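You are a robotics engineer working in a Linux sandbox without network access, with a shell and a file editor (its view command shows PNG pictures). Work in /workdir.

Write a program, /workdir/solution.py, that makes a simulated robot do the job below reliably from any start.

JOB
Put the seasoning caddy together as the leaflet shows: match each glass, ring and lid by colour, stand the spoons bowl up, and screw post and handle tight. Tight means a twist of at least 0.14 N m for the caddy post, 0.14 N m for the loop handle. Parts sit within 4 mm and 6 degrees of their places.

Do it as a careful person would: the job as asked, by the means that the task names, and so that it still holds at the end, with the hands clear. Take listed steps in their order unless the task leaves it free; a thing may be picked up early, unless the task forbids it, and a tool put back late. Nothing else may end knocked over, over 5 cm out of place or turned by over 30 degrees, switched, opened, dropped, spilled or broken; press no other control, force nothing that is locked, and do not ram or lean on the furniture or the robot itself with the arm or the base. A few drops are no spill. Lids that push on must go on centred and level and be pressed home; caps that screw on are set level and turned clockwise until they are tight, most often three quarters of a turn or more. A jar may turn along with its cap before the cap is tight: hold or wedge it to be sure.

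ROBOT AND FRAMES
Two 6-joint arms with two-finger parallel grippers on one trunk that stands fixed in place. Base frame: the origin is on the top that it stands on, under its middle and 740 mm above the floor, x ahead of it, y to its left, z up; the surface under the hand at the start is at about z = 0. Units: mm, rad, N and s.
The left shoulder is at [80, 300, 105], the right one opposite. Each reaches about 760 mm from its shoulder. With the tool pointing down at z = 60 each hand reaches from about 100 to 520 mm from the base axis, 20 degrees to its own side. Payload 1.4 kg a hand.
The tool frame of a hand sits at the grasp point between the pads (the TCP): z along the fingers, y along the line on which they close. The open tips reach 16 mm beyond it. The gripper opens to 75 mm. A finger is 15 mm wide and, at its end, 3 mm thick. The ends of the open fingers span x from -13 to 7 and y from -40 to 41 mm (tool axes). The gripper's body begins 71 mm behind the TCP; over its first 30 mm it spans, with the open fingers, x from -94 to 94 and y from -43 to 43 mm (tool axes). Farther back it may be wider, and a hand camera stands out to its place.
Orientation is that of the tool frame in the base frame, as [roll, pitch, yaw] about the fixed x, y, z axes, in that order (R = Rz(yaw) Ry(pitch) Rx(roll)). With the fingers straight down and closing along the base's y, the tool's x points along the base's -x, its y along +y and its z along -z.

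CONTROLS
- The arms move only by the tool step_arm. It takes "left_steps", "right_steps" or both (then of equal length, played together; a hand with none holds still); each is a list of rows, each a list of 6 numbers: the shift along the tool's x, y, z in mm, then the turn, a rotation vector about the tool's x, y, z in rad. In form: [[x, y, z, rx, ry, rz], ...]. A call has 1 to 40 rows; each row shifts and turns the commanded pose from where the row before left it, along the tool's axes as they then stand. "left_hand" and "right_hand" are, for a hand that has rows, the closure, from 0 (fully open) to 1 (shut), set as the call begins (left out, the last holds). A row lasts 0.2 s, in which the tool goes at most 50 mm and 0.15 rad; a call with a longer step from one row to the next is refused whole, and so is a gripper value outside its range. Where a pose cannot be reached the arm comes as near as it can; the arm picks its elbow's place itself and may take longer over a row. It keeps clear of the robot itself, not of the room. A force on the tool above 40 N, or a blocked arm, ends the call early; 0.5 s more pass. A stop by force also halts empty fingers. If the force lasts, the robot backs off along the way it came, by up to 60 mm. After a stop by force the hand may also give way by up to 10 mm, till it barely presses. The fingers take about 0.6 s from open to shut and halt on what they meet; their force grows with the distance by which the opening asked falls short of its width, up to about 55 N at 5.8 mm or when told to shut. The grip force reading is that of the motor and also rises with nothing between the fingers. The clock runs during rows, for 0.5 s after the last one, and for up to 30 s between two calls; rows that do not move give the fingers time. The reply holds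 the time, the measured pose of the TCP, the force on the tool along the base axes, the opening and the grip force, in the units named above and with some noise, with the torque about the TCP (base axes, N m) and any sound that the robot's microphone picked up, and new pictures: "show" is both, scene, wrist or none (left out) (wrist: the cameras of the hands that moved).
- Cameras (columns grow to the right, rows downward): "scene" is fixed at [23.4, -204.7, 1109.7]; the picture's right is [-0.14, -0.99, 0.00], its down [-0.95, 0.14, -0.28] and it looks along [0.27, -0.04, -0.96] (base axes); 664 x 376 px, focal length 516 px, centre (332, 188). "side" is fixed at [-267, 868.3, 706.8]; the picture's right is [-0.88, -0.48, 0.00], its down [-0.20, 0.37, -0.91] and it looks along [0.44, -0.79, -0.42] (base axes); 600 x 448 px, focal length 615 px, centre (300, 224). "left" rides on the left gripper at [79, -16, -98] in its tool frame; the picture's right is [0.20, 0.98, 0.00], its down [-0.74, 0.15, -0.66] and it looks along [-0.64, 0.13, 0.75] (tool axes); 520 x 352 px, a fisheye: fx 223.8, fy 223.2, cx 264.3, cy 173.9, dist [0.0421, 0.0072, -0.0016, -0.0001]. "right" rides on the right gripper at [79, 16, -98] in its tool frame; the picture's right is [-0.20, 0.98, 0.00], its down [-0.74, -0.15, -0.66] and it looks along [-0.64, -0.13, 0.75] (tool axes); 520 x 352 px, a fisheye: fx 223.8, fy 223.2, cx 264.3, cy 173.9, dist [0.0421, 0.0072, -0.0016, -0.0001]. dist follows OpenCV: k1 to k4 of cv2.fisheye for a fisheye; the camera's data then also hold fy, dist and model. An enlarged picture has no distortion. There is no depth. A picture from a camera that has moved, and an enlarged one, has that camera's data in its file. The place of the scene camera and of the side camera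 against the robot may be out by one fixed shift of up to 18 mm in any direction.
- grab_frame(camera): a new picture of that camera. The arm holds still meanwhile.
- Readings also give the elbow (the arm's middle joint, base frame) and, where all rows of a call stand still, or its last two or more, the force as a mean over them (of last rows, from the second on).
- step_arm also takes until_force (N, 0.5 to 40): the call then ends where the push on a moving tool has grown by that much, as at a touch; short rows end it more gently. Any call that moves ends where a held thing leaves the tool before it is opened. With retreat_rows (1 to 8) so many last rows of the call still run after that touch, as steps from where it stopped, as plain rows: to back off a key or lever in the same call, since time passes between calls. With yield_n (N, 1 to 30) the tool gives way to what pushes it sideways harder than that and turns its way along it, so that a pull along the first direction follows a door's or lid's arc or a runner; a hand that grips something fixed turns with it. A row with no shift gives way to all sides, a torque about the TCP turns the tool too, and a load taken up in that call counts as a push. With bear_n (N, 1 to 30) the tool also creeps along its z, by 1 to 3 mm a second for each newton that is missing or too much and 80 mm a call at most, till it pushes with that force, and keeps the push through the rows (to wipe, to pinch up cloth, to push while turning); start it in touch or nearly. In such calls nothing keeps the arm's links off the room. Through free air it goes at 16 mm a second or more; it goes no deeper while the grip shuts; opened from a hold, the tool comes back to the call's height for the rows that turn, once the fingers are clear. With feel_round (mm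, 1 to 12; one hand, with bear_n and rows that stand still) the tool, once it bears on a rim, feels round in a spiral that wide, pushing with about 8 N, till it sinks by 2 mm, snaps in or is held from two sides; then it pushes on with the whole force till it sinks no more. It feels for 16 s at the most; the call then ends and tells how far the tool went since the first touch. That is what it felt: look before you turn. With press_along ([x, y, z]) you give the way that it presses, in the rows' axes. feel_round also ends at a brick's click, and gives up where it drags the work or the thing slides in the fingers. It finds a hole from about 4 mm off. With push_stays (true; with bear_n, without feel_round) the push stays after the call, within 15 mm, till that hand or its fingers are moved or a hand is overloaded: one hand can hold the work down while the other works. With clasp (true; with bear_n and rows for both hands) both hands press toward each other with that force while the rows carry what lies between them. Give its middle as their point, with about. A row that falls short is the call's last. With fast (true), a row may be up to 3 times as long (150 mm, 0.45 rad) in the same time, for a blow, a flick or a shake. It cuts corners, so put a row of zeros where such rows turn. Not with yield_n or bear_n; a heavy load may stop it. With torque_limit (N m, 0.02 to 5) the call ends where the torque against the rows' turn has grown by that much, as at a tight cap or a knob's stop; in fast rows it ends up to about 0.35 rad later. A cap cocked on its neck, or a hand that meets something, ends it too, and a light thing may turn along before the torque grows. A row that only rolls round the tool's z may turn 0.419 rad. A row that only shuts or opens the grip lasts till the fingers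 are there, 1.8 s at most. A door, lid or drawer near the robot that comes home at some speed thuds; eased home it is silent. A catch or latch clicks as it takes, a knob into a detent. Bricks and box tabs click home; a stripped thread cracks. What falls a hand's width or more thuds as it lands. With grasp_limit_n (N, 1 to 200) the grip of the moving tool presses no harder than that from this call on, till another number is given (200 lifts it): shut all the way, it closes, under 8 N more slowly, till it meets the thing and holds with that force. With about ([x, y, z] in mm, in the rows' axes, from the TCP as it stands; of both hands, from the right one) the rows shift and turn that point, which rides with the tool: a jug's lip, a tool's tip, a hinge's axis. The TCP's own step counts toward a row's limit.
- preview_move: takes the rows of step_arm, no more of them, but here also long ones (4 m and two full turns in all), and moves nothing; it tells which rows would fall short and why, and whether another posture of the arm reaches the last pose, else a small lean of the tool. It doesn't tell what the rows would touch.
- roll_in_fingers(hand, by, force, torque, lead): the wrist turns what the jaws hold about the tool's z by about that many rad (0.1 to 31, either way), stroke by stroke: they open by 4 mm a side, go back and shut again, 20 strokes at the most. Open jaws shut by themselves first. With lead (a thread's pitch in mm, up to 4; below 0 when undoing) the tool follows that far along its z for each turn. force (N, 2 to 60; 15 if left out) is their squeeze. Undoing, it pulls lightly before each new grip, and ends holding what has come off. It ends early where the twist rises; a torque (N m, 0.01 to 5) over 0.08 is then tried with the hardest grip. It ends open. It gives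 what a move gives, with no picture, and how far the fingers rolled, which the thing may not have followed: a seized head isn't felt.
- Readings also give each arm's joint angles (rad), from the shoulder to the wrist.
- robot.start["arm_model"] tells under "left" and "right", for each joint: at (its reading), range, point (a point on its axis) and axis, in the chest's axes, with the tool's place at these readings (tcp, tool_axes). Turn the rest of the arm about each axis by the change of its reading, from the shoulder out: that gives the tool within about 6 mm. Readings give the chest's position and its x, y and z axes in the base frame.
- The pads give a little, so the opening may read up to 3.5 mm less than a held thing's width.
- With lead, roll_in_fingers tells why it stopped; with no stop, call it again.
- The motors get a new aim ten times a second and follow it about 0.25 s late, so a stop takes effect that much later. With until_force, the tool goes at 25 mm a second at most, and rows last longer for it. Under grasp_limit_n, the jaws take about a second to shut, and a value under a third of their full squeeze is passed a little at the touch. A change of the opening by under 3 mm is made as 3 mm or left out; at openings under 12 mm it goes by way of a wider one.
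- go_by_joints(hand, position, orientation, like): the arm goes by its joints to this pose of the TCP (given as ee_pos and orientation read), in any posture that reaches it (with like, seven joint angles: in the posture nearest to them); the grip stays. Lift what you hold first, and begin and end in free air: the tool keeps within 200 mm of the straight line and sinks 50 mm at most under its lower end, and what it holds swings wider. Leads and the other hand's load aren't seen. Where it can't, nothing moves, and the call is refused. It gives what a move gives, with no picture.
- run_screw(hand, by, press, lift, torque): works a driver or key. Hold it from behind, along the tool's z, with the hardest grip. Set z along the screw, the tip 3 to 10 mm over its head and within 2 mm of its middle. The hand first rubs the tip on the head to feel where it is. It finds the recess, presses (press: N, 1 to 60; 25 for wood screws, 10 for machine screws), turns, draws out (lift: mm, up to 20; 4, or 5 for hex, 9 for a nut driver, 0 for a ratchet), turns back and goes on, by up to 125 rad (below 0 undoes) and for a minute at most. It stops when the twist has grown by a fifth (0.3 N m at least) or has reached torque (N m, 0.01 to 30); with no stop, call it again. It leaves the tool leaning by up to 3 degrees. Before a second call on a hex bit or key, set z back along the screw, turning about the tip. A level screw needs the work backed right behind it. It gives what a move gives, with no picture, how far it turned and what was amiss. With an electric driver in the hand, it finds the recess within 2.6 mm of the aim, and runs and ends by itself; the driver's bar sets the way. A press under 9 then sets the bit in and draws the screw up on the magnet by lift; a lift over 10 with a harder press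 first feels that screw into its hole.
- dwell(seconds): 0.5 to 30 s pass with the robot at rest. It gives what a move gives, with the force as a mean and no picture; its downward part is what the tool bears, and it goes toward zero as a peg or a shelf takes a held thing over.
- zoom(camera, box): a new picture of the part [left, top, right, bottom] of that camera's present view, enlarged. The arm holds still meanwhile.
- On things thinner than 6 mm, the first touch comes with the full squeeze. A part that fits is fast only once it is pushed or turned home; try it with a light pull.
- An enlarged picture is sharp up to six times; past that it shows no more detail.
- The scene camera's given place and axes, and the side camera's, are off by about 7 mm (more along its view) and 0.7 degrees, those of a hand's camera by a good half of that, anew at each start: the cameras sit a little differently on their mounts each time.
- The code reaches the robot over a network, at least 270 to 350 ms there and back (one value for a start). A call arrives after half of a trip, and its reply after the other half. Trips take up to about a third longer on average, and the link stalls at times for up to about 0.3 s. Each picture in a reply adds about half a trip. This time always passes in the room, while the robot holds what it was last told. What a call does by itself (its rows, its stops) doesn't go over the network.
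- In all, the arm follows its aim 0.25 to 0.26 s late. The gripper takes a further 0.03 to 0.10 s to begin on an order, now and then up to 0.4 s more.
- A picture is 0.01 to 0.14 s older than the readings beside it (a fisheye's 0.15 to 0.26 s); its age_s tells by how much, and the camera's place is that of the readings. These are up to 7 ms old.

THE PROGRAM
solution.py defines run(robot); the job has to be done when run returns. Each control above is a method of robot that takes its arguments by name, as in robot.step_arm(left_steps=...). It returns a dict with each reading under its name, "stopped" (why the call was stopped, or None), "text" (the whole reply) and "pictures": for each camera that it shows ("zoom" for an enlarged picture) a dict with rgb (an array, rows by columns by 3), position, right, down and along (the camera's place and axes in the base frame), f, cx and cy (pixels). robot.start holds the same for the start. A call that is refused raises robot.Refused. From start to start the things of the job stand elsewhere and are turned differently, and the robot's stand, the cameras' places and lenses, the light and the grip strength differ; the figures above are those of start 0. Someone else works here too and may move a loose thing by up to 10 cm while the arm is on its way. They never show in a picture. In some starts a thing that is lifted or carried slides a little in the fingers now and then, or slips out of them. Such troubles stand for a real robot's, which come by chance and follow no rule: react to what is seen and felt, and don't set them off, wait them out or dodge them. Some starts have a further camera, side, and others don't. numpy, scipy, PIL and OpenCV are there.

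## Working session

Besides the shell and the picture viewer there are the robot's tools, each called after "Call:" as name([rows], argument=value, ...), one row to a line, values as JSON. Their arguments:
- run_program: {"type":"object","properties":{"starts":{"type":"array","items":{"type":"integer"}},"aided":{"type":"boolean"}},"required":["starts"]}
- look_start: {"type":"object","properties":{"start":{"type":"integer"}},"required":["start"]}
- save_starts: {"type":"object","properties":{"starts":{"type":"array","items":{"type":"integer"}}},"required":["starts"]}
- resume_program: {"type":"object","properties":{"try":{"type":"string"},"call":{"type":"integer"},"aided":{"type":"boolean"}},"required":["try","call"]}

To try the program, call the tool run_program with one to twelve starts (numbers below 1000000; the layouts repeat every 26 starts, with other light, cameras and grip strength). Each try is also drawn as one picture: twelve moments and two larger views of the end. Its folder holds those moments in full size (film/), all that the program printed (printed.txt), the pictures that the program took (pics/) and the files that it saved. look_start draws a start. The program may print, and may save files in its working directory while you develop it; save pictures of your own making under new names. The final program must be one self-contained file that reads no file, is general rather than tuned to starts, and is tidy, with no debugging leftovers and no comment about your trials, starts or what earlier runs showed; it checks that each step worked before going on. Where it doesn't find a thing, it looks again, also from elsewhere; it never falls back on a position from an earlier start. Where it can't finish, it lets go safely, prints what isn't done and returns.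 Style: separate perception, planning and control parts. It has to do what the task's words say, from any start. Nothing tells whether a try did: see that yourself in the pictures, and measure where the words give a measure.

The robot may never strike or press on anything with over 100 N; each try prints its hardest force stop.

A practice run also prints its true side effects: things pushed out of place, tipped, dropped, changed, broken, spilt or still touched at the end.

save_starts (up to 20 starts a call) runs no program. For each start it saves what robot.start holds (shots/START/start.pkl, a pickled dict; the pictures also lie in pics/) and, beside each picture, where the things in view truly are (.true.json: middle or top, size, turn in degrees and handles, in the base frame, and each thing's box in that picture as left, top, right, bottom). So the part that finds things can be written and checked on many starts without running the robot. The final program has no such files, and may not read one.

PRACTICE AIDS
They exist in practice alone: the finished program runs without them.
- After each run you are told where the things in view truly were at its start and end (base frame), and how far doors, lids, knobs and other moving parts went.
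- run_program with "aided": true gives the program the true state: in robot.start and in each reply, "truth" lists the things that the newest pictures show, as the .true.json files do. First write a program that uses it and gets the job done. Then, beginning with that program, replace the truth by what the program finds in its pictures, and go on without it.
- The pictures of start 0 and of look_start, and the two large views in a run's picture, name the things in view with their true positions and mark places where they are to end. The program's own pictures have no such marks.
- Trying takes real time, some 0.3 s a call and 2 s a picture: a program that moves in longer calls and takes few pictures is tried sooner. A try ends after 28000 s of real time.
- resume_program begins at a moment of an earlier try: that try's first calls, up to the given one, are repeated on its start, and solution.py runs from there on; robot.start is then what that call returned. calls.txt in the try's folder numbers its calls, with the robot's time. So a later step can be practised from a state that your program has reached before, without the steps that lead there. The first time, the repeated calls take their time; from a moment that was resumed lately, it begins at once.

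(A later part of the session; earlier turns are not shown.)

```bash
cd /workdir && cat src/40*
```

```text
# ======================================================================================
# Perception: the joint estimate of things, arms and cameras
# ======================================================================================

def spread(across, up=None, slant=0.0, yaw=None):
    """Covariance of a pose from its scatter sideways, along z, in slant and about z."""
    up, yaw = across if up is None else up, slant if yaw is None else yaw
    return np.diag(np.square([across, across, up, slant, slant, yaw]) + 1e-10)


def read_pose(reply, hand):
    pose = shift(*reply[f"{hand}_ee_pos"])
    pose[:3, :3] = Rotation.from_euler("xyz", reply[f"{hand}_orientation"]).as_matrix()
    return pose


def picture_pose(picture):
    pose = shift(*picture["position"])
    axes = np.array([picture["right"], picture["down"], picture["along"]], float).T
    pose[:3, :3] = Rotation.from_matrix(axes).as_matrix()
    return pose


class Body:
    """Anything with an uncertain pose relative to a parent (None: the base frame)."""

    def __init__(self, name, shape=None, parent=None, local=np.eye(4)):
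        self.name, self.shape, self.parent, self.local = name, shape, parent, local
        self.slot = None

    @property
    def pose(self):
        return self.local if self.parent is None else self.parent.pose @ self.local

    def sensitivity(self, size):
        """How the pose, in its own axes, depends on the errors of the whole estimate."""
        matrix = np.zeros((6, size))
        if self.parent is not None:
            matrix = adjoint(inverse(self.local)) @ self.parent.sensitivity(size)
        if self.slot is not None:
            matrix[:, self.slot] += np.eye(6)
        return matrix

    def correct(self, error):
        self.local = self.local @ twist(error)


class Tool:
    """A hand's true pose: its reading, corrected for joint offsets and for sag under weight."""

    OFFSET_SPREAD = np.array([1.5, 1.8, 2.0, 1.8, 1.5, 1.5]) * DEG
    SAG_SPREAD = np.array([0.01, 0.2, 0.35, 0.7, 0.6, 0.6]) * DEG

    def __init__(self, hand, reading):
        self.kinematics, self.reading = KINEMATICS[hand], reading
        self.errors, self.payload, self.slot = np.zeros(12), 0.0, None
        self.joints_at_last_look = self.kinematics.joints(reading)

    def _deviation(self, joints):
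        return self.errors[:6] + self.errors[6:] * self.kinematics.weight_torques(joints, self.payload)

    @property
    def pose(self):
        joints = self.kinematics.joints(self.reading)
        return self.kinematics.tool(joints + self._deviation(joints))

    def reading_for(self, pose):
        """What the arm reads when the tool truly is at this pose."""
        joints = self.kinematics.joints(pose)
        return self.kinematics.tool(joints - self._deviation(joints - self._deviation(joints)))

    def sensitivity(self, size):
        joints = self.kinematics.joints(self.reading)
        points, directions, tool = self.kinematics.axes(joints + self._deviation(joints))
        jacobian = np.c_[np.cross(directions, tool[:3, 3] - points) @ tool[:3, :3],
                         directions @ tool[:3, :3]].T
        matrix = np.zeros((6, size))
        matrix[:, self.slot] = np.c_[
            jacobian, jacobian * self.kinematics.weight_torques(joints, self.payload)]
        return matrix

    def correct(self, error):
        self.errors = self.errors + error


class Estimate:
    """Extended Kalman filter over the errors of all tools, cameras and things."""

    def __init__(self):
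        self.members, self.covariance = [], np.zeros((0, 0))

    def add(self, member, covariance):
        size = len(self.covariance)
        member.slot = slice(size, size + len(covariance))
        self.covariance = np.pad(self.covariance, (0, len(covariance)))
        self.covariance[member.slot, member.slot] = covariance
        self.members.append(member)
        return member

    def loosen(self, member, covariance):
        self.covariance[member.slot, member.slot] += covariance

    def put(self, body, parent, local, covariance):
        """Forgets what was known of a body's pose and starts anew."""
        body.parent, body.local = parent, local
        self.covariance[body.slot, :] = self.covariance[:, body.slot] = 0
        self.loosen(body, covariance)

    def hand_over(self, body, parent):
        """Lets a body ride on another parent from now on, where it is."""
        local, matrix = self.relative(body, parent)
        change = np.eye(len(self.covariance))
        change[body.slot] = matrix
        self.covariance = change @ self.covariance @ change.T
        body.parent, body.local = parent, local

    def relative(self, body, other):
        """A body's pose in the axes of another, and how it depends on the errors."""
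        size = len(self.covariance)
        if other is None:
            return body.pose, body.sensitivity(size)
        pose = inverse(other.pose) @ body.pose
        return pose, body.sensitivity(size) - adjoint(inverse(pose)) @ other.sensitivity(size)

    def expect(self, body, other):
        """A body's pose as a camera should see it, and its covariance, which allows for the
        flaws of the models."""
        pose, matrix = self.relative(body, other)
        sight, distance = np.r_[inverse(pose)[:3, 3], 0, 0, 0], norm(pose[:3, 3])
        flaws = 0.003**2 * np.outer(sight, sight) + spread(0.0007 * distance,
                                                           slant=0.001 * DEG * distance)
        return pose, matrix @ self.covariance @ matrix.T + flaws

    def _weigh(self, body, other, fit, covariance):
        """Best step from the expected pose, its covariance, and how likely the fit was."""
        offset = step_between(self.relative(body, other)[0], fit.pose)
        pull = fit.pull + fit.information @ offset
        after = np.linalg.inv(np.linalg.inv(covariance) + fit.information)
        volume = np.linalg.slogdet(np.eye(6) + covariance @ fit.information)[1]
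        return after @ pull, after, 0.5 * (pull @ after @ pull - volume)

    def likelihood(self, body, other, fit, extra):
        """Log-likelihood of a fit if the relative pose were less certain by extra."""
        return self._weigh(body, other, fit, self.expect(body, other)[1] + extra)[2]

    def take_in(self, body, other, fit):
        expected, covariance = self.expect(body, other)
        step, after, _ = self._weigh(body, other, fit, covariance)
        gain = self.covariance @ self.relative(body, other)[1].T @ np.linalg.inv(covariance)
        errors = gain @ step
        for member in self.members:
            member.correct(errors[member.slot])
        self.covariance = self.covariance - gain @ (covariance - after) @ gain.T
        self.covariance = (self.covariance + self.covariance.T) / 2


ON_TABLE = spread(1.0, 0.0, 0.0, 1.5 * DEG)
IN_HOLE = spread(0.3, 0.3, 0.6 * DEG, 2 * DEG)


class Thing(Body):
    """A thing of the job. yaw_range spans the turns about z in which it is sought (0: it is
    round), quality is the least share of its edges that counts as seeing it, and play is how
    it can shift on its parent when it is disturbed."""

    def __init__(self, name, shape, yaw_range=0.0, mass=0.0, quality=0.45):
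        super().__init__(name, shape)
        self.yaw_range, self.mass, self.quality = yaw_range, mass, quality
        self.play, self.found = ON_TABLE, False

    def rest_poses(self):
        return turn("z", np.arange(-self.yaw_range / 2, self.yaw_range / 2 + 1e-3, 10 * DEG))

    def chain(self):
        """This thing and all things that it rests on."""
        return [self] + (self.parent.chain() if isinstance(self.parent, Thing) else [])


class World:
    """Looks with the cameras and keeps the estimate of where everything is."""

    WORK_AREA = (30, 640, -760, 580)
    DISTURBANCES = ((0.0, 0.0), (1.5, -4.0), (6.0, -8.0))

    def __init__(self, robot):
        self.robot, self.estimate = robot, Estimate()
        self.tools, self.cameras, self.mounts, self.lenses, self.tones = {}, {}, {}, {}, {}
        self.openings = {hand: robot.start[f"{hand}_opening"] for hand in HANDS}
        for name in (*HANDS, "scene"):
            picture = robot.start["pictures"][name]
            self.lenses[name], self.tones[name] = Lens.of(picture), table_tone(picture["rgb"])
            if name == "scene":
                camera = Body(name, None, None, picture_pose(picture))
                self.cameras[name] = self.estimate.add(camera, spread(14, 18, 0.7 * DEG))
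                continue
            tool = self.tools[name] = self.estimate.add(
                Tool(name, read_pose(robot.start, name)),
                np.diag(np.r_[Tool.OFFSET_SPREAD, Tool.SAG_SPREAD]**2))
            self.mounts[name] = inverse(tool.reading) @ picture_pose(picture)
            self.cameras[name] = self.estimate.add(Body(name, None, tool, self.mounts[name]),
                                                   spread(3.5, slant=0.35 * DEG))
        self.things = []
        self.foot = self._new("foot", FOOT)
        self.frame = self._new("ring frame", FRAME, 2 * math.pi, 0.1)
        self.rack = self._new("spoon rack", RACK, math.pi)
        self.stand = self._new("stand", STAND, math.pi)
        self.leaflet = self._new("leaflet", LEAFLET, 120 * DEG, quality=0.3)
        self.lids = {name: self._new(f"{name} lid", lid_shape(colour), 0, 0.02, 0.5)
                     for name, colour in COLOURS.items()}
        self.glasses = {name: self._new(f"{name} glass", glass_shape(colour), 0, 0.15, 0.35)
                        for name, colour in COLOURS.items()}
        self.post = self._new("post", POST, 0, 0.1, 0.4)
        self.handle = self._new("loop handle", HANDLE, math.pi, 0.06, 0.4)
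        self.spoons = [self._new(f"spoon {k + 1}", SPOON, math.pi, 0.01, 0.35) for k in range(4)]

    def _new(self, *details, **more):
        self.things.append(self.estimate.add(Thing(*details, **more), spread(0)))
        return self.things[-1]

    def put(self, thing, parent, local, covariance, play):
        self.estimate.put(thing, parent, local, covariance)
        thing.play, thing.found = play, True

    # ---- pictures ---------------------------------------------------------------------

    def _view(self, name, picture):
        if name in HANDS:
            tool = self.tools[name]
            tool.reading = picture_pose(picture) @ inverse(self.mounts[name])
            joints = tool.kinematics.joints(tool.reading)
            travel = np.minimum(np.abs(joints - tool.joints_at_last_look), 1.0)
            tool.joints_at_last_look = joints
            drift = (0.025 * DEG)**2 + (0.15 * DEG)**2 * travel
            self.estimate.loosen(tool, np.diag(np.r_[drift, np.zeros(6)]))
        return View(picture["rgb"], Lens.of(picture), table_tone(picture["rgb"], self.tones[name]))

    def wide_view(self, hand):
        return self._view(hand, self.robot.grab_frame(camera=hand)["pictures"][hand])

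    def close_view(self, hand, bodies):
        """An enlarged picture that takes in the bodies wherever they may well be."""
        lens, pixels = self.lenses[hand], []
        for body in bodies:
            pose, covariance = self.estimate.expect(body, self.cameras[hand])
            slack = 10 + 2.5 * math.sqrt(np.trace(covariance[:3, :3]))
            points = apply(pose, body.shape.points)
            pixels += [lens.project(points + slack * np.array(way)) for way in
                       ((1, 0, 0), (-1, 0, 0), (0, 1, 0), (0, -1, 0))]
        pixels = np.clip(np.vstack(pixels), 0, lens.size)
        middle = (pixels.min(axis=0) + pixels.max(axis=0)) / 2
        half = np.clip(np.ptp(pixels, axis=0).max() / 2, 85, 150)
        middle = np.clip(middle, half, lens.size - half)
        area = [int(value) for value in (*(middle - half), *(middle + half))]
        return self._view(hand, self.robot.zoom(camera=hand, box=area)["pictures"]["zoom"])

    def scene_view(self, area):
        """The scene camera's picture, made sharper over an area by enlarged tiles."""
        picture = self.robot.grab_frame(camera="scene")["pictures"]["scene"]
        lens, camera = Lens.of(picture), self.cameras["scene"].pose
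        factor = int(np.clip(round(camera[2, 3] / lens.focal[0] / 1.1), 2, 4))
        mosaic = cv2.resize(picture["rgb"], None, fx=factor, fy=factor, interpolation=cv2.INTER_CUBIC)
        sharp = Lens(lens.focal * factor, lens.centre * factor, lens.size * factor)
        places = np.mgrid[area[0]:area[1]:30, area[2]:area[3]:30, 0:1].reshape(3, -1).T
        pixels = lens.project(apply(inverse(camera), places))
        pixels, tile = pixels[lens.shows(pixels)], lens.size // factor
        origin = pixels.min(axis=0).astype(int) if len(pixels) else 0
        for cell in np.unique((pixels - origin) // tile, axis=0):
            corner = np.minimum(origin + cell * tile, lens.size - tile)
            zoom = self.robot.zoom(camera="scene", box=[int(v) for v in (*corner, *(corner + tile))])
            paste_tile(mosaic, sharp, zoom["pictures"]["zoom"])
        return View(mosaic, sharp, table_tone(picture["rgb"]))

    def _others(self, name, body):
        """All that may hide the body or stand behind it, in the camera's axes."""
        to_camera = inverse(self.cameras[name].pose)
        others = [(thing.shape, to_camera @ thing.pose) for thing in self.things
                  if thing.found and thing is not body]
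        if name in HANDS:
            tool = inverse(self.cameras[name].local)
            others += [(fingers_shape(self.openings[name]), tool), (PALM, tool)]
        return others

    # ---- measuring --------------------------------------------------------------------

    def calibrate_camera(self, hand):
        """Finds how the hand's camera sits on its mount from the outline of the fingers."""
        camera = self.cameras[hand]
        fingers = Body("fingers", fingers_shape(self.openings[hand]), self.tools[hand])
        view = self.close_view(hand, [fingers])
        pose, covariance = self.estimate.expect(fingers, camera)
        fit = fit_shape(view, fingers.shape, pose, covariance, [(PALM, pose)])
        if fit.quality > 0.3:
            self.estimate.take_in(fingers, camera, fit)
        return fit.quality > 0.3

    def _disturbance(self, name, thing):
        """Covariance that a unit disturbance of the arm and the things adds to a view."""
        matrix = self.estimate.relative(thing, self.cameras[name])[1]
        loose = [(member, member.play) for member in thing.chain()]
        if name in HANDS and thing.chain()[-1].parent is not self.tools[name]:
            loose.append((self.tools[name], np.diag([(0.06 * DEG)**2] * 6 + [0] * 6)))
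        return loose, sum(matrix[:, m.slot] @ play @ matrix[:, m.slot].T for m, play in loose)

    def measure(self, name, view, thing):
        """Fits a thing near where it is expected; tells whether it is there."""
        camera, others = self.cameras[name], self._others(name, thing)
        pose, covariance = self.estimate.expect(thing, camera)
        loose, extra = self._disturbance(name, thing)
        fit = fit_shape(view, thing.shape, pose, covariance + 0.8**2 * extra, others)
        if fit.quality < thing.quality + 0.25:
            wider = fit_shape(view, thing.shape, pose, covariance + 5**2 * extra, others)
            fit = wider if wider.quality > fit.quality + 0.05 else fit
        if fit.quality < thing.quality:
            return False
        size = max(self.DISTURBANCES, key=lambda case: case[1] + self.estimate.likelihood(
            thing, camera, fit, case[0]**2 * extra))[0]
        for member, play in loose:
            self.estimate.loosen(member, size**2 * play)
        self.estimate.take_in(thing, camera, fit)
        return True

    def look(self, hand, *things):
        """Takes one picture and tells for each thing whether it is where it was expected."""
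        view = self.close_view(hand, things)
        return [self.measure(hand, view, thing) for thing in things]

    def search(self, name, view, thing, area):
        """Seeks a thing that stands anywhere in an area of the table."""
        camera, others = self.cameras[name], self._others(name, thing)
        fresh = view.without([other for other in others if other[0].materials[0] != HAND])
        best, best_score, place = None, thing.quality + 0.3, None
        for candidate in colour_candidates(fresh, camera.pose, thing.shape, thing.rest_poses(), area, 4):
            pose = inverse(camera.pose) @ candidate
            sight = np.r_[inverse(pose)[:3, 3] * 0.008, 0, 0, 0]
            covariance = np.outer(sight, sight) + spread(
                max(5, thing.shape.radius / 10), 1, 0.5 * DEG, 7 * DEG if thing.yaw_range else 0)
            fit = fit_shape(view, thing.shape, pose, covariance, others)
            score = fit.quality + min(colour_agreement(fresh, thing.shape, fit.pose, others), 0.5)
            if fit.quality > thing.quality and score > best_score:
                best, best_score, place = fit, score, candidate
            if best_score > 1.2:
                break
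        if best is None:
            return False
        self.put(thing, None, place, spread(60, 0.15, 0.1 * DEG, 0.5 if thing.yaw_range else 0), ON_TABLE)
        self.estimate.take_in(thing, camera, best)
        return True

    def survey(self):
        """Finds what it can of the things not yet found in the scene camera's picture."""
        view = self.scene_view(self.WORK_AREA)
        for thing in (self.foot, self.frame, self.rack, self.stand, self.leaflet,
                      *self.lids.values(), *self.glasses.values()):
            if not thing.found:
                self.search("scene", view, thing, self.WORK_AREA)
        if self.stand.found and not self.post.found:
            far = math.copysign(STAND_PLACE, self.stand.pose[0, 0])
            for thing, place in ((self.post, -far), (self.handle, far)):
                self.put(thing, self.stand, shift(place, 0, STAND_TOP) @ turn("z", math.pi / 2),
                         spread(2.5, 0.4, 0.3 * DEG, 3 * DEG if thing.yaw_range else 0), ON_TABLE)
        if self.rack.found and not self.spoons[0].found:
            for spoon, place in zip(self.spoons, RACK_HOLES):
                self.put(spoon, self.rack, shift(place, 0, RACK_FLOOR) @ turn("z", math.pi / 2),
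                         spread(1.5, 0.4, 3 * DEG, 6 * DEG), IN_HOLE)
        return view

    # ---- gripping and letting go ------------------------------------------------------

    def gripped(self, hand, thing, aligns):
        """The fingers have shut on a thing: it is now midway between them and along their pads.
        With aligns, they have also turned it square to themselves."""
        tool = self.tools[hand]
        local = inverse(tool.pose) @ thing.pose
        axis = unit(local[:3, 2] * [1, 0, 1])
        pinch = apply(local, [0, 0, (GRIP_POINT - local[:3, 3]) @ local[:3, 2]]) * [1, 0, 1]
        origin = pinch - axis * ((GRIP_POINT - local[:3, 3]) @ local[:3, 2])
        axes = np.c_[np.cross([0, 1, 0], axis), [0, 1, 0], axis]
        yaw = yaw_of(axes.T @ local[:3, :3])
        local[:3, :3], local[:3, 3] = axes, origin
        local = local @ turn("z", round(yaw / (math.pi / 2)) * math.pi / 2 if aligns else yaw)
        carry = adjoint(inverse(local) @ shift(*pinch))
        known, play = (carry @ np.diag(np.square(scatter)) @ carry.T + spread(0, yaw=yaw_scatter)
                       for scatter, yaw_scatter in (
                           ([0.8, 0.3, 0.8, 0.5 * DEG, 1.5 * DEG, 0], 1.5 * DEG * bool(thing.yaw_range)),
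                           ([0.8, 0.1, 1.2, 0.3 * DEG, 1.5 * DEG, 0], 0.5 * DEG * bool(thing.yaw_range))))
        self.put(thing, tool, local, known, play)
        tool.payload = thing.mass

    def let_go(self, hand, thing, base, play):
        """The fingers have opened: the thing now rests on a base (None: the table)."""
        self.estimate.hand_over(thing, base)
        self.tools[hand].payload, thing.play = 0.0, play

    def screwed(self, thing, angle):
        """A thing on a thread has been turned clockwise by this angle."""
        thing.local = thing.local @ shift(z=-THREAD_PITCH * angle / (2 * math.pi)) @ turn("z", -angle)
        self.estimate.loosen(thing, spread(0.1, 0.3, 0.1 * DEG, 4 * DEG * bool(thing.yaw_range)))
        self.estimate.loosen(thing.chain()[-1], spread(0.5, 0, 0, 0.5 * DEG * bool(thing.chain()[-1].yaw_range)))
```

```bash
cd /workdir && cat src/50*
```

```text
# ======================================================================================
# Planning: clearance, grasps and routes
# ======================================================================================

JOINT_MARGIN, LOWEST_GRIP = 2.5 * DEG, 9.0


def column(*steps):
    """A stack of cylinders, each given by its radius and the height of its top."""
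    bottoms = [0] + [top for _, top in steps]
    corners = [corner for (radius, top), bottom in zip(steps, bottoms)
               for corner in ((radius, bottom), (radius, top))]
    return Lathe([(*corner, HAND) for corner in [(0, 0), *corners, (0, bottoms[-1])]])


# The room that the robot keeps free round its trunk and round the base of each arm.
ROBOT_PARTS = [(Shape(column((58, 60), (35, 600))), np.eye(4))] + [
    (Shape(column((66, 106), (45, 220)), box(70, 194, 57, HAND)), shift(5) @ shift(*arm.base[:2]))
    for arm in KINEMATICS.values()]


def hand_spheres(opening):
    """Centres (tool axes) and radii of spheres that fill the fingers, palm, wrist and camera."""
    spheres, table = [], np.array(FINGER[::-1], float)
    for z in (14.5, 10, 5, -1, -8, -16, -25, -34, -43, -52):
        near, far, thick, thin = (np.interp(z, table[:, 0], values) for values in table.T[1:])
        for share in np.linspace(0, 1, 2 + int((near - far) / 11)):
            radius = (thick + share * (thin - thick)) / 2
            x = near - radius + share * (far - near + 2 * radius)
            spheres += [(x, side * (opening / 2 + radius), z, radius) for side in (-1, 1)]
    spheres += [(x, y, -71, 12) for x in np.linspace(-84, -2, 6) for y in np.linspace(-33, 33, 5)]
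    spheres += [(x, side * (opening / 2 + 16), -60, 9) for x in np.linspace(-84, 0, 6)
                for side in (-1, 1)]
    spheres += [(-44, 0, z, 36) for z in (-105, -135, -165)] + [(-82, 0, -98, 20)]
    spheres += [(x, 0, -112, 14) for x in (5, 25, 45, 62)] + [(85, y, -105, 21) for y in (-16, 16)]
    spheres = np.array(spheres, float)
    return spheres[:, :3], spheres[:, 3]


def gaps(centres, radii, obstacles, enough=40.0):
    """For each row of spheres, the least gap to the obstacles, up to enough."""
    gap = np.full(centres.shape[:-1], enough)
    radii = np.broadcast_to(radii, gap.shape)
    for shape, pose in obstacles:
        near = norm(centres - apply(pose, shape.centre)) < shape.radius + radii + enough
        if near.any():
            distance = shape.distance(apply(inverse(pose), centres[near])) - radii[near]
            gap[near] = np.minimum(gap[near], distance)
    return gap.min(axis=-1)


def heading_of(tool):
    return np.arctan2(-tool[..., 0, 1], tool[..., 1, 1])


def tilt_of(tool):
    return np.arctan2(-tool[..., 2, 0], -tool[..., 2, 2])


def grip_pose(place, heading, tilt):
    """Tool pose that has the finger ends at a place."""
    return shift(*place) @ attitude(heading, tilt) @ shift(*-GRIP_POINT)


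def is_lying(pose):
    return slant_of(pose) > 14 * DEG


@dataclass
class Grip:
    """A way to take a part: at which height on its axis, how wide it is there, and, unless
    it is round, along which direction of its own the hand heads."""
    height: float
    width: float
    direction: float = None
    penalty: float = 0.0

    @property
    def pick_opening(self):
        return min(75.0, self.width + 22)

    @property
    def release_opening(self):
        return min(75.0, self.width + 9)

    def place(self, pose):
        """Where the finger ends go for a part at this pose."""
        return np.maximum(apply(pose, [0, 0, self.height]), [-np.inf, -np.inf, LOWEST_GRIP])

    def headings(self, pose):
        """The two headings that suit a part at this pose, or None if all do."""
        if is_lying(pose):
            return math.atan2(pose[1, 2], pose[0, 2]) + np.array([0, math.pi])
        return None if self.direction is None else yaw_of(pose) + self.direction + np.array([0, math.pi])


@dataclass
class Seat:
    """Where a part belongs: its place on a base (None: the table), how deep it goes in, what
    to look at to find the place, and how closely the part has to be lined up with it."""
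    base: Thing
    place: tuple
    depth: float
    landmarks: tuple
    tolerance: float = 0.9
    push: float = 5.0
    drop: float = 0.0
    threaded: bool = False
    attitude: np.ndarray = None

    @property
    def position(self):
        return np.array(self.place, float) if self.base is None else apply(self.base.pose, self.place)

    def pose(self, spin=0.0, height=0.0):
        """The part's pose on the seat, turned and raised; without an attitude it is upright."""
        rest = np.eye(4) if self.attitude is None else self.attitude
        return shift(*self.position + [0, 0, height]) @ turn("z", spin) @ rest

    def spin_cost(self, spin):
        return 8 * wrap(spin)**2 * (self.attitude is not None)

    def lifts(self):
        """Heights over the seat through which the hand has to bring the part straight down."""
        return np.linspace(self.drop, max(self.depth + 10, self.drop + 30), 4)


@dataclass
class Pick:
    """How one hand is to take a part."""
    hand: str
    grip: Grip
    heading: float
    tilt: float
    cost: float = 0.0


@dataclass
class Swing:
    """The range of headings through which a hand can turn a part, clockwise from first to last,
    and how it can come down on the part and rise from it."""
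    tilt: float
    first: float
    last: float
    entry: Pick


class Planner:
    """Judges tool poses by reach and clearance in the world as it is estimated."""

    TILT_STEP = 5 * DEG
    TILTS = np.arange(-11, 19) * TILT_STEP
    SPINS = np.arange(-18, 18) * 10 * DEG

    def __init__(self, world):
        self.world = world

    def obstacles(self, *without):
        """All that stands about, apart from things in a hand."""
        return [(thing.shape, thing.pose) for thing in self.world.things
                if thing.found and thing not in without and thing.chain()[-1].parent is None]

    def joints(self, hand, poses):
        """Joint angles as the arm would read them."""
        return KINEMATICS[hand].joints(poses) - self.world.tools[hand].errors[:6]

    def reach(self, hand, poses):
        return KINEMATICS[hand].margin(self.joints(hand, poses))

    def within_limits(self, hand, poses):
        """The poses, with the wrist swung out as far as its limits demand."""
        kinematics, offsets = KINEMATICS[hand], self.world.tools[hand].errors[:6]
        joints = np.clip(self.joints(hand, poses), kinematics.LOW + 0.8 * JOINT_MARGIN,
                         kinematics.HIGH - 0.8 * JOINT_MARGIN)
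        return kinematics.tool(joints + offsets)

    def clearance(self, hand, poses, opening, obstacles, load=None):
        """Least gap of hand, forearm and load (a thing in the hand) at each of the tool poses.
        The robot keeps clear of itself by its readings, so that gap is reckoned from these."""
        kinematics = KINEMATICS[hand]
        centres, radii = hand_spheres(opening)
        may_touch_table = 10.0 * (centres[:, 2] > 0)
        if load is not None:
            centres = np.vstack([centres, apply(load.local, load.shape.points[::2])])
        radii = np.r_[radii, np.full(len(centres) - len(radii), 2.0), [42] * 5]

        def spheres(joints):
            links = kinematics.links(joints)
            elbow, wrist, knuckle = (links[k][..., :3, 3] for k in (2, 3, 4))
            arm = [wrist + share * (elbow - wrist) for share in (0, 0.2, 0.4)]
            arm += [(knuckle + wrist) / 2, knuckle + 45 * links[3][..., :3, 0]]
            return np.concatenate([apply(links[-1], centres), np.stack(arm, axis=-2)], axis=-2)

        true, read = spheres(kinematics.joints(poses)), spheres(self.joints(hand, poses))
        table = true[..., 2] - radii + np.pad(may_touch_table, (0, len(radii) - len(may_touch_table)))
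        return np.min([table.min(axis=-1), gaps(true, radii, obstacles),
                       2 * gaps(read, radii, ROBOT_PARTS, 22.0) - 4], axis=0)

    def costs(self, hand, poses, opening, lifts, obstacles, own=(), margin=JOINT_MARGIN):
        """Cost of each tool pose, from which the hand also rises by the lifts. own are the
        obstacles that the open fingers may pass closely."""
        raised = shift(z=np.reshape(lifts, (-1,) + (1,) * (poses.ndim - 2))) @ poses
        reach = self.reach(hand, raised).min(axis=0)
        usable, gap = reach > margin, np.zeros(reach.shape)
        for level in raised:
            if usable.any():
                here = self.clearance(hand, level[usable], opening, obstacles)
                gap[usable] = np.minimum(here, np.where(gap[usable] > 0, gap[usable], np.inf))
                usable &= gap > 1.0
        if own and usable.any():
            gap[usable] = np.minimum(gap[usable], self.clearance(hand, poses[usable], opening + 30, own) + 4)
        roll = self.joints(hand, poses)[..., 5]
        cost = (30 / np.maximum(gap, 0.1) + 8 * DEG / np.maximum(reach, 1e-3) + 0.5 * roll**2
                + 4 * (tilt_of(poses) - 15 * DEG)**2)
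        return np.where(usable & (gap > 1.0), cost, np.inf)

    def headings(self, hand, place):
        return KINEMATICS[hand].bearing(place) + np.arange(-11, 12) * 10 * DEG

    def stances(self, hand, place, headings, *details):
        """Cost of each tilt (rows) and heading (columns) for having the finger ends at a place."""
        return self.costs(hand, grip_pose(place, headings[None], self.TILTS[:, None]), *details)

    # ---- picking and placing ----------------------------------------------------------

    def pick(self, part, pose, grips, seat, tried=()):
        """The best way to take a part at this pose so that the same hand can bring it to a seat,
        or None. Ways that were tried before are shunned."""
        obstacles, best = self.obstacles(part), None
        righting = slant_of(pose) - slant_of(seat.pose())
        for hand, grip in itertools.product(HANDS, grips):
            source, target = grip.place(pose), grip.place(seat.pose())
            headings, ends = grip.headings(pose), self.headings(hand, target)
            headings = self.headings(hand, source) if headings is None else headings
            taking = self.stances(hand, source, headings, grip.pick_opening, (0, 20, 45, 65),
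                                  obstacles, [(part.shape, pose)])
            if not np.isfinite(taking).any():
                continue
            placing = self.stances(hand, target, ends, grip.release_opening, seat.lifts(), obstacles)
            for row, index in np.argwhere(np.isfinite(taking)):
                heading, tilt = headings[index], self.TILTS[row]
                leaning = math.cos(heading - math.atan2(pose[1, 2], pose[0, 2]))
                later = row + round(leaning * righting / self.TILT_STEP)
                if not 0 <= later < len(self.TILTS):
                    continue
                spins = ends - heading - yaw_of(seat.pose() @ inverse(pose))
                cost = taking[row, index] + (placing[later] + seat.spin_cost(spins)).min() + grip.penalty
                cost += sum(5 * math.exp(-(wrap(heading - old.heading)**2 + (tilt - old.tilt)**2) / 0.2)
                            for old in tried if old.hand == hand)
                if cost < (np.inf if best is None else best.cost):
                    best = Pick(hand, grip, heading, tilt, cost)
        return best

    def spin(self, hand, load, grip, seat):
        """The best turn about the vertical at which to seat the load, or None."""
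        costs = self.costs(hand, seat.pose(self.SPINS) @ inverse(load.local), grip.release_opening,
                           seat.lifts(), self.obstacles(), margin=0.3 * JOINT_MARGIN)
        costs = costs + seat.spin_cost(self.SPINS)
        return self.SPINS[costs.argmin()] if np.isfinite(costs.min()) else None

    def table_seats(self, part):
        """Free spots on the table where a part can rest as it does now, the handiest first."""
        spots = np.mgrid[190:390:40, -360:361:40, 20:21].reshape(3, -1).T.astype(float)
        room = gaps(spots[:, None], part.shape.radius, self.obstacles(part) + ROBOT_PARTS, 70.0)
        out = np.min([norm(spots[:, :2] - arm.base[:2]) for arm in KINEMATICS.values()], axis=0)
        worth = room - 0.2 * np.abs(out - 270) - 0.05 * norm(spots - part.pose[:3, 3])
        worth[room < 20] = -np.inf
        lying = is_lying(part.pose) and part.chain()[-1].parent is None
        rest = part.rest_pose(slant_of(part.pose) if lying else 0.0)
        while np.isfinite(worth.max()):
            spot = spots[worth.argmax()] * [1, 1, 0]
            worth[norm(spots[:, :2] - spot[:2]) < 110] = -np.inf
            for spin in np.arange(4) * math.pi / 2 if lying else (None,):
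                yield Seat(None, tuple(spot), 0.0, (), tolerance=5.0,
                           attitude=None if spin is None else turn("z", spin) @ rest)

    def detour(self, part, grips, seat, tried):
        """A way to take a part to a spot on the table from which it can go on to its seat."""
        for spot in itertools.islice(self.table_seats(part), 12):
            if self.pick(part, spot.pose(), grips, seat) is not None:
                first = self.pick(part, part.pose, grips, spot, tried)
                if first is not None:
                    return first, spot
        raise Trouble(f"no hand can bring the {part.name} to its place")

    def swing(self, part, grips, nearby):
        """The best way to turn a seated part; a hand that is nearby is preferred."""
        obstacles, best, best_worth = self.obstacles(part), None, -np.inf
        loose = Grip(grips[0].height, max(grip.width for grip in grips))
        place, is_round = loose.place(part.pose), grips[0].direction is None
        for hand in HANDS:
            headings = self.headings(hand, place)
            entries = self.stances(hand, place, headings, loose.pick_opening, (0, 20, 45, 65), obstacles)
            row, index = np.unravel_index(entries.argmin(), entries.shape)
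            entry = Pick(hand, loose, headings[index], self.TILTS[row], entries.min())
            turning = self.stances(hand, place, headings, loose.pick_opening, (-6, 6), obstacles)
            for tilt, usable in zip(self.TILTS, np.isfinite(turning + entry.cost)):
                run = np.flatnonzero(usable)
                for run in np.split(run, np.flatnonzero(np.diff(run) > 1) + 1) if usable[index] else ():
                    sweep = headings[run[-1]] - headings[run[0]]
                    used = min(sweep if is_round else (sweep + 1e-6) // (math.pi / 2) * math.pi / 2, math.pi)
                    worth = used + 0.3 * (sweep - used) - 1.5 * (abs(tilt) + tilt**2) + 0.25 * (hand in nearby)
                    if index in run and used > 40 * DEG and worth > best_worth:
                        middle = (headings[run[-1]] + headings[run[0]]) / 2
                        best, best_worth = Swing(tilt, middle + used / 2, middle - used / 2, entry), worth
        if best is None:
            raise Trouble(f"no hand can turn the {part.name}")
        return best

    # ---- routes -----------------------------------------------------------------------

    @staticmethod
    def _sweep(hand, start, end, height, radius):
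        """Poses that rise from start, swing round the arm's base at a height, keeping within a
        range of radii, and come down to end; and how far along the way each of them is."""
        kinematics, corners = KINEMATICS[hand], []
        for pose in (start, end):
            bearing = kinematics.bearing(pose[:3, 3])
            corners.append([bearing, norm(pose[:2, 3] - kinematics.base[:2]), pose[2, 3],
                            bearing + wrap(heading_of(pose) - bearing)])
        (bearing_a, out_a, z_a, heading_a), (bearing_b, out_b, z_b, heading_b) = corners
        high_a, high_b = max(z_a, height), max(z_b, height)
        stops = np.array([(0, out_a, z_a), (0, out_a, min(high_a, z_a + 30)),
                          (0, np.clip(out_a, *radius), high_a), (1, np.clip(out_b, *radius), high_b),
                          (1, out_b, min(high_b, z_b + 30)), (1, out_b, z_b)])
        swing = abs(bearing_b - bearing_a) * max(out_a, out_b) + 200 * abs(heading_b - heading_a)
        tilting = step_between(start, turn("z", heading_a - heading_b) @ end) * [0, 0, 0, 1, 1, 1]
        length = np.r_[0, np.cumsum(norm(np.diff(stops, axis=0) * [swing + 200 * norm(tilting), 1, 1]))]
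        along = np.unique(np.r_[np.linspace(0, length[-1], 2 + int(length[-1] / 15)), length])
        share, out, z = (np.interp(along, length, values) for values in stops.T)
        bearing = bearing_a + share * (bearing_b - bearing_a)
        poses = turn("z", share * (heading_b - heading_a)) @ start @ twist(np.outer(share, tilting))
        poses[:, :3, 3] = np.c_[kinematics.base[0] + out * np.cos(bearing),
                                kinematics.base[1] + out * np.sin(bearing), z]
        return poses, along

    def route(self, hand, start, end, load=None, wanted=25.0):
        """The lowest path that keeps well clear and does not tip a filled load."""
        obstacles, opening = self.obstacles(), self.world.openings[hand]
        at_start, at_end = self.clearance(hand, np.array([start, end]), opening, obstacles, load)
        least_reach = min(1 * DEG, self.reach(hand, np.array([start, end])).min() - 0.1 * DEG)
        best, best_lack, lowest = None, 0.7 * wanted, min(start[2, 3], end[2, 3])
        for height in np.arange(lowest, max(340, lowest + 1), 20):
            effort = 0.02 * (height - lowest)
            for radius in ((0, 800), (0, 420), (0, 330), (230, 800), (0, 240)):
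                if best_lack <= effort:
                    break
                poses, along = self._sweep(hand, start, end, height, radius)
                poses[1:-1] = self.within_limits(hand, poses[1:-1])
                tipped = load in self.world.glasses.values() and (
                    (poses[1:] @ load.local)[:, 2, 2].min() < math.cos(12 * DEG))
                if tipped or self.reach(hand, poses).min() < least_reach:
                    continue
                allowed = np.minimum(at_start + 0.3 * along, at_end + 0.3 * (along[-1] - along)) - 1
                gap = self.clearance(hand, poses, opening, obstacles, load)
                lack = max(0.0, (np.minimum(allowed, wanted) - gap).max()) + effort
                if lack < best_lack and gap.min() > min(at_start, at_end, 8) - 3:
                    best, best_lack = poses, lack
        if best is None:
            raise Trouble(f"no clear way for the {hand} arm")
        return best

    def clearest(self, hand, poses, opening, load=None):
        """The first of these poses that leaves ample room, or else the roomiest."""
        poses = self.within_limits(hand, poses)
        gap = self.clearance(hand, poses, opening, self.obstacles(), load)
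        gap[self.reach(hand, poses) < 1 * DEG] = -np.inf
        return poses[(np.minimum(gap, 22) - 0.3 * np.arange(len(gap))).argmax()]

    def lookout(self, hand, pose, opening, distance):
        """A clear pose drawn back from this one, from which the camera sees the same place."""
        shares = np.array([0.7, 0.5, 0.3, 0.0, 0.0])
        lifts = distance * np.array([0.5, 0.65, 0.8, 1.0, 0.4])
        return self.clearest(hand, shift(z=lifts) @ pose @ shift(z=-distance * shares), opening)

    def hover(self, hand, load, seat, spin):
        """A clear pose for the load a little over its seat, out from the middle of the caddy."""
        outward = (seat.position - self.world.foot.pose[:3, 3]) * [1, 1, 0]
        outward = outward / max(norm(outward), 40.0)
        offsets = [out * outward + [0, 0, seat.depth + up] for up in (24, 40, 60) for out in (0, 9, 18)]
        poses = shift(*np.transpose(offsets)) @ seat.pose(spin) @ inverse(load.local)
        return self.clearest(hand, poses, self.world.openings[hand], load)

    @staticmethod
    def parking(hand):
        side = -KINEMATICS[hand].sign
        return shift(60, 600 * side, 230) @ attitude(side * math.pi / 2, 25 * DEG)

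    @staticmethod
    def viewpoints(hand):
        """Tool poses from which the hand's camera overlooks its part of the table."""
        base, side = KINEMATICS[hand].base, -KINEMATICS[hand].sign
        bearings = side * np.array([45, 0, -45]) * DEG
        return shift(base[0] + 260 * np.cos(bearings), base[1] + 260 * np.sin(bearings), 220) @ attitude(
            bearings, 15 * DEG)
```

```bash
cd /workdir && cat src/60* src/70*
```

```text
# ======================================================================================
# Control
# ======================================================================================

def pose_distance(first, second):
    """Distance between poses in mm, with a turn counted by its arc at the arm's length."""
    step = step_between(first, second)
    return math.hypot(norm(step[:3]), 300 * norm(step[3:]))


class Arm:
    """Drives one arm. Poses given to it are true ones; command is the pose that the motors aim
    at, in terms of the readings."""

    FRICTION_BAND = np.array([0.22, 0.55, 0.5, 0.35, 0.3, 0.3]) * DEG
    STIFFNESS = np.array([100.0, 110.0, 110.0, 18.0, 14.0, 14.0])
    STILL = [0.0] * 6

    def __init__(self, robot, world, hand):
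        self.robot, self.world, self.hand = robot, world, hand
        self.tool, self.reply = world.tools[hand], robot.start
        self.command, self.load, self.grip = self.tool.reading, None, None

    @property
    def pose(self):
        return self.tool.pose

    @property
    def opening(self):
        return self.reply[f"{self.hand}_opening"]

    def _step(self, rows, **options):
        try:
            self.reply = self.robot.step_arm(**{f"{self.hand}_steps": rows}, **options)
        except self.robot.Refused as refusal:
            raise Trouble(f"a move of the {self.hand} arm was refused: {refusal}") from refusal
        self.tool.reading = read_pose(self.reply, self.hand)
        self.world.openings[self.hand] = self.opening
        return self.reply["stopped"] or ("out of reach" in self.reply["text"] and "out of reach")

    def _drive(self, commands, may_stop=False, **options):
        """Sends the rows that lead through these commands; tells whether a touch or twist that
        was asked for stopped them. Any other stop is trouble."""
        longest = np.array([48.0, 0.145]) * (3 if options.get("fast") else 1)
        path = [self.command]
        for command in commands:
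            start = path[-1]
            step = step_between(start, self.tool.kinematics.reachable(command, 0.5 * DEG))
            count = max(1, math.ceil((norm(step.reshape(2, 3)) / longest).max()))
            path += [start @ twist(step * (k + 1) / count) for k in range(count)]
        for first in range(0, len(path) - 1, 40):
            pairs = list(zip(path[first:first + 40], path[first + 1:]))
            stopped = self._step([step_between(*pair).round(5).tolist() for pair in pairs], **options)
            self.command = pairs[-1][1]
            if stopped:
                passed = [blend(*pair, share) for pair in pairs for share in np.linspace(0, 1, 6)]
                if "now the measured" in self.reply["text"]:
                    passed = [self.tool.reading]
                self.command = min(passed, key=lambda pose: pose_distance(pose, self.tool.reading))
                if not (may_stop and "asked" in stopped):
                    raise Trouble(f"the {self.hand} arm was stopped: {stopped}")
                return True
        return False

    def _closure(self, opening):
        return {} if opening is None else {f"{self.hand}_hand": float(np.clip(1 - opening / 75, 0, 1))}

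    def _command_for(self, pose):
        """The command under which the arm, sagging under its load, rests at a pose."""
        kinematics = self.tool.kinematics
        joints = kinematics.joints(self.tool.reading_for(pose))
        load = kinematics.weight_torques(joints, self.tool.payload) - kinematics.weight_torques(joints, 0)
        return kinematics.tool(joints - load / self.STIFFNESS)

    def _timed(self, poses, speed, steady=False):
        """Commands, one for each row, along a path; unless steady, it starts and ends gently."""
        path = [self.command] + [self._command_for(pose) for pose in poses]
        lengths = [pose_distance(*pair) + 1e-6 for pair in zip(path, path[1:])]
        along = np.r_[0, np.cumsum(lengths)]
        count = math.ceil(along[-1] / (0.2 * speed) + 0.5)
        clock = np.arange(1, count + 1) / count
        progress = clock if steady else clock - 0.4 * np.sin(2 * math.pi * clock) / (2 * math.pi)
        places = np.interp(progress * along[-1], along, np.arange(len(path)))
        index = np.minimum(places.astype(int), len(lengths) - 1)
        return [blend(path[k], path[k + 1], place - k) for k, place in zip(index, places)]

    def _tremor(self, command, rows):
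        """Commands that shake the joints less and less, which takes out their friction."""
        kinematics = self.tool.kinematics
        swings = 2.4 * (1 - np.arange(rows + 1) / rows) * (-1)**np.arange(rows + 1)
        return list(kinematics.tool(kinematics.joints(command) + np.outer(swings, self.FRICTION_BAND)))

    def follow(self, poses, speed=150.0, opening=None, steady=False, **options):
        """Moves along true poses at about this speed (mm/s)."""
        return self._drive(self._timed(poses, speed, steady), **self._closure(opening), **options)

    def settle(self, poses, tolerance, speed=60.0, tries=2, rows=8, **options):
        """Moves along the poses and comes to rest exactly at the last one."""
        tip = GRIP_POINT if self.load is None else self.load.local[:3, 3]
        for attempt in range(tries):
            approach = [] if attempt else self._timed(poses, speed)
            self._drive(approach + self._tremor(self._command_for(poses[-1]), rows), **options)
            error = apply(self.pose, tip) - apply(poses[-1], tip)
            self.command = shift(*error * (0.8 if norm(error) > 2 else 0.6)) @ self.command
            if norm(error[:2]) < tolerance and abs(error[2]) < 2.5:
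                break

    def lower(self, pose):
        """Goes down to a pose, ready to stop at a touch, and makes up for the arm's trailing."""
        self.follow([shift(z=-1.5) @ pose], 25.0, until_force=12)
        trailing = self.pose[2, 3] - pose[2, 3]
        if trailing > 2.5:
            self._drive([shift(z=-min(trailing, 6)) @ self.command])

    def press(self, pose, force):
        """Goes down toward a pose and beyond it until it meets this force."""
        return self.follow([pose, shift(z=-10 - 3 * force) @ pose], 25.0, until_force=force, may_stop=True)

    def wiggle(self, pose, radius):
        """Pushes toward a pose while circling round it, to find a hole or to free a jam."""
        share = np.linspace(0, 1, 19)
        angle, out = 6 * math.pi * share, radius * np.minimum(1, 2.5 * np.minimum(share + 0.1, 1 - share))
        self._drive([self._command_for(place @ pose)
                     for place in shift(out * np.cos(angle), out * np.sin(angle))])

    def relax(self):
        """Stops pushing on whatever the tool is touching."""
        if pose_distance(self.command, self.tool.reading) > 4:
            self._drive([blend(self.command, self.tool.reading, 0.8)])

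    def open(self, opening):
        self._step([self.STILL], **self._closure(opening))

    def close(self, force):
        """Shuts the fingers with this force and gives the width between them."""
        self._step([self.STILL], grasp_limit_n=force, **self._closure(0))
        return self.opening


# ======================================================================================
# The job
# ======================================================================================

HARDEST_GRIP, TIGHT_TWIST, MOST_TURNS = 60.0, 0.22, 7


@dataclass
class Step:
    """One part to fit: how it may be gripped and how hard, and where it goes."""
    part: Thing
    grips: tuple
    squeeze: float
    seat: Seat


class Job:
    def __init__(self, robot):
        self.robot, self.world = robot, World(robot)
        self.planner = Planner(self.world)
        self.arms = {hand: Arm(robot, self.world, hand) for hand in HANDS}
        self.parked = set()

    def steps(self):
        world = self.world
        foot, frame = world.foot, world.frame
        yield Step(frame, (Grip(43.5, 27),), 45,
                   Seat(foot, (0, 0, FOOT_TOP), STUD_TOP - FOOT_TOP, (foot,), keeps_yaw=True))
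        yield Step(world.post, (Grip(32, 22),), 45,
                   Seat(foot, (0, 0, FOOT_TOP + HUB_TOP), 12, (frame, foot), threaded=True))
        order = ("yellow", "white", "green", "red")
        for colour in order:
            yield Step(world.glasses[colour], (Grip(58, 54),), 35,
                       Seat(frame, (*RINGS[colour], 0), RING_TOP, (frame, foot), 1.2))
        for colour in order:
            glass = world.glasses[colour]
            yield Step(world.lids[colour], (Grip(22, 19),), 30,
                       Seat(glass, (0, 0, GLASS_TOP - PLUG_DEPTH), PLUG_DEPTH, (frame, glass)))
        yield Step(world.handle, (Grip(43, 58, math.pi / 2), Grip(43, 9, 0.0)), 45,
                   Seat(world.post, (0, 0, POST_SHOULDER), 12, (frame, world.post), threaded=True))
        for spoon, tube in zip(world.spoons, TUBES):
            yield Step(spoon, (Grip(62, 8.7, 0.0),), 25,
                       Seat(frame, (*tube, TUBE_FLOOR), TUBE_TOP - TUBE_FLOOR, (frame,), drop=18))

    # ---- getting about ----------------------------------------------------------------

    def clear_view(self):
        """Lifts both hands from where they start and swings them out of the scene camera's view."""
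        for hand, arm in self.arms.items():
            start = arm.pose
            raised = self.planner.within_limits(hand, shift(z=30) @ start)
            high = shift(*start[:2, 3], 230) @ attitude(heading_of(start), 25 * DEG)
            arm.follow([raised, *self.planner.route(hand, self.planner.within_limits(hand, high),
                                                    self.planner.parking(hand))])
            self.world.calibrate_camera(hand)
            self.parked.add(hand)

    def park(self, arm):
        if arm.hand not in self.parked:
            arm.follow(self.planner.route(arm.hand, arm.pose, self.planner.parking(arm.hand), arm.load))
            self.parked.add(arm.hand)

    def travel(self, arm, pose, opening=None):
        for other in self.arms.values():
            if other is not arm:
                self.park(other)
        self.parked.discard(arm.hand)
        level = arm.load in self.world.glasses.values()
        arm.follow(self.planner.route(arm.hand, arm.pose, pose, arm.load, level),
                   100 if level else 180, opening)

    # ---- taking a part ----------------------------------------------------------------

    def plan(self, step):
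        transfers = self.planner.transfers(step.part, step.grips, step.seat)
        print("plan", step.part.name, [(t.hand, t.grip.height, t.grip.width, round(t.tilt / DEG), round(t.pick_heading / DEG), round(t.place_heading / DEG), round(t.cost, 1)) for t in transfers])
        if not transfers:
            raise Trouble(f"no hand can bring the {step.part.name} to its place")
        return transfers[0]

    def gripping(self, part, grip, heading, tilt):
        """Tool pose for gripping a part, at the heading nearest to this one that suits it."""
        if grip.direction is not None:
            heading += wrap(yaw_of(part.pose) + grip.direction - heading, math.pi)
        return grip_pose(apply(part.pose, [0, 0, grip.height]), heading, tilt)

    def sight(self, arm, part):
        """Looks at a part and at what it stands on."""
        if not self.world.look(arm.hand, *part.chain()[1:2], part)[-1]:
            raise Trouble(f"the {part.name} is not where it was")

    def approach(self, arm, part, grip, heading, tilt):
        """Brings the open fingers down round a part, looking twice on the way."""
        def above(lift):
            pose = shift(z=lift) @ self.gripping(part, grip, heading, tilt)
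            return self.planner.within_limits(arm.hand, pose)

        top = part.shape.points[:, 2].max() - grip.height
        self.travel(arm, self.planner.lookout(arm.hand, above(top), 80), pick_opening(grip))
        self.sight(arm, part)
        arm.settle(self.planner.route(arm.hand, arm.pose, above(top + 12)), 2.0, 100, tries=2)
        self.sight(arm, part)
        if norm(arm.pose[:2, 3] - above(0)[:2, 3]) > 4:
            arm.follow([above(top + 8)], 40)
        arm.lower(above(0))
        print("grip error", step_between(above(0), arm.pose))

    def shut(self, arm, part, grip, squeeze):
        width = arm.close(squeeze)
        print("width", width, arm.reply[f"{arm.hand}_finger_force"])
        if not -4.5 < width - grip.width < 3:
            raise Trouble(f"the fingers shut to {width:.0f} mm on the {part.name}")

    def take(self, step, transfer):
        part, grip, arm = step.part, transfer.grip, self.arms[transfer.hand]
        self.approach(arm, part, grip, transfer.pick_heading, transfer.tilt)
        self.shut(arm, part, grip, step.squeeze)
        self.world.gripped(arm.hand, part, aligns=grip.direction is not None)
        arm.load = part
        arm.follow([shift(z=45) @ arm.pose], 50)
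        if not self.world.look(arm.hand, part)[0]:
            raise Trouble(f"the {part.name} is not seen in the hand")

    # ---- fitting a part ---------------------------------------------------------------

    @staticmethod
    def holding(arm, seat, heading, height):
        """Tool pose that holds the load upright, this far over its seat."""
        tool = inverse(arm.load.local)
        return shift(*seat.position + [0, 0, height]) @ turn("z", heading - heading_of(tool)) @ tool

    def inspect(self, arm, seat, part):
        seen = self.world.look(arm.hand, *seat.landmarks, part)
        if not any(seen[:-1]):
            raise Trouble(f"the {seat.base.name} is not where it was")
        if not seen[-1]:
            raise Trouble(f"the {part.name} is not where it should be")
        offset = part.pose[:3, 3] - seat.position
        print("offset", offset, "slant %.1f" % (slant_of(part.pose) / DEG), "force", arm.force)
        return offset

    def line_up(self, arm, seat, heading):
        self.travel(arm, self.holding(arm, seat, heading, seat.depth + 24))
        self.inspect(arm, seat, arm.load)
        for _ in range(3):
            arm.settle([self.holding(arm, seat, heading, seat.depth + 5)], seat.tolerance, tries=2)
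            if norm(self.inspect(arm, seat, arm.load)[:2]) < 1.3 * seat.tolerance:
                break

    def insert(self, arm, seat, heading):
        self.line_up(arm, seat, heading)
        home = seat.drop + (5.0 if seat.threaded else 0.0)
        for force, radius in ((5, 2.0), (7, 4.0), (10, None)):
            if seat.drop:
                arm.follow([self.holding(arm, seat, heading, home - 3)], 25, until_force=force, may_stop=True)
            else:
                arm.press(self.holding(arm, seat, heading, home), force)
            height = arm.load.pose[2, 3] - seat.position[2]
            print("pressed to %.1f" % height, "force", arm.force)
            if height < home + (5 if seat.drop else 2.5):
                break
            if radius:
                arm.wiggle(self.holding(arm, seat, heading, height - 9), radius)
        self.inspect(arm, seat, arm.load)

    def withdraw(self, arm, part):
        """Lifts the open fingers clear of a part."""
        top = apply(part.pose, part.shape.points)[:, 2].max() - apply(arm.pose, GRIP_POINT)[2]
        lifts = shift(z=np.linspace(5, top + 25, 5))
        arm.follow(self.planner.within_limits(arm.hand, lifts @ arm.pose), 60)

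    def release(self, arm, step, transfer):
        part, seat = step.part, step.seat
        arm.relax()
        arm.open(release_opening(transfer.grip))
        arm.load = None
        self.world.let_go(arm.hand, part, seat.base, IN_HOLE)
        if seat.drop:
            part.local[2, 3] = seat.place[2]
        self.world.estimate.loosen(part, spread(0.7, 1.0, 1.5 * DEG, 3 * DEG * bool(part.yaw_range)))
        self.withdraw(arm, part)
        self.inspect(arm, seat, part)

    # ---- screwing ---------------------------------------------------------------------

    def regrip(self, step, swing):
        """The grip and heading that leave the most room for turning."""
        options = [(swing.first if grip.direction is None else
                    swing.first + 0.1 - (swing.first + 0.1 - yaw_of(step.part.pose) - grip.direction) % math.pi, k)
                   for k, grip in enumerate(step.grips)]
        heading, best = max(options)
        return step.grips[best], heading

    @staticmethod
    def round_about(part, grip, start, end, depth=0.0):
        """Tool poses about a part's axis from one (heading, tilt) to another."""
        headings, tilts = np.linspace(start, end, 2 + int(norm(np.subtract(end, start)) / (5 * DEG))).T
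        return grip_pose(apply(part.pose, [0, 0, grip.height]) - [0, 0, depth], headings, tilts)

    def stroke(self, arm, step, swing, stance, speed):
        """Goes back round a part with open fingers, grips it and turns it clockwise. Gives the
        angle turned, the stance at the end, and whether the twist stopped it."""
        part, (grip, heading) = step.part, self.regrip(step, swing)
        arm.settle(self.round_about(part, grip, stance, (heading, swing.tilt)), 3.0, 400,
                   tries=1, rows=4, fast=True)
        print("regrip error", step_between(self.gripping(part, grip, heading, swing.tilt), arm.pose))
        self.shut(arm, part, grip, HARDEST_GRIP)
        before = heading_of(arm.pose)
        path = self.round_about(part, grip, (heading, swing.tilt), (swing.last, swing.tilt), depth=5)
        stopped = arm.follow(path, speed, torque_limit=TIGHT_TWIST, may_stop=True, steady=True)
        turned = 1 - wrap(heading_of(arm.pose) - before + 1)
        print("stroke turned %.0f" % (turned / DEG), stopped, "torque", arm.twist_torque, "force", arm.force)
        arm.open(max(pick_opening(grip) for grip in step.grips))
        self.world.screwed(part, turned)
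        return turned, (heading - turned, swing.tilt), stopped

    def screw(self, step):
        """Turns a seated part until the twist has twice stopped the hand, with the part right down."""
        part, seat = step.part, step.seat
        swing = self.planner.swing(part, step.grips, set(HANDS) - self.parked)
        print("swing", swing.hand, np.array([swing.tilt, swing.first, swing.last, *swing.entry]) / DEG)
        arm, loose = self.arms[swing.hand], Grip(step.grips[0].height, step.grips[0].width)
        self.approach(arm, part, loose, *swing.entry)
        stance, snug, tight, total = (swing.entry[0], swing.tilt), False, False, 0.0
        arm.follow(self.round_about(part, loose, swing.entry, stance))
        while not tight and total < MOST_TURNS * 2 * math.pi:
            turned, stance, stopped = self.stroke(arm, step, swing, stance, 100 if snug else 210)
            down = self.inspect(arm, seat, part)[2] < 1.5
            snug, tight = stopped and down, stopped and down and snug and turned < 30 * DEG
            total += max(turned, 1.0)
        back = (swing.entry[0], swing.tilt)
        arm.follow([*self.round_about(part, loose, stance, back),
                    *self.round_about(part, loose, back, swing.entry)], 200)
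        self.withdraw(arm, part)
        if not tight:
            raise Trouble(f"the {part.name} does not get tight")

    # ---- the whole job ----------------------------------------------------------------

    def perform(self, step):
        transfer = self.plan(step)
        arm = self.arms[transfer.hand]
        self.take(step, transfer)
        self.insert(arm, step.seat, transfer.place_heading)
        self.release(arm, step, transfer)
        if step.seat.threaded:
            checkpoint("screw")
            self.screw(step)
```

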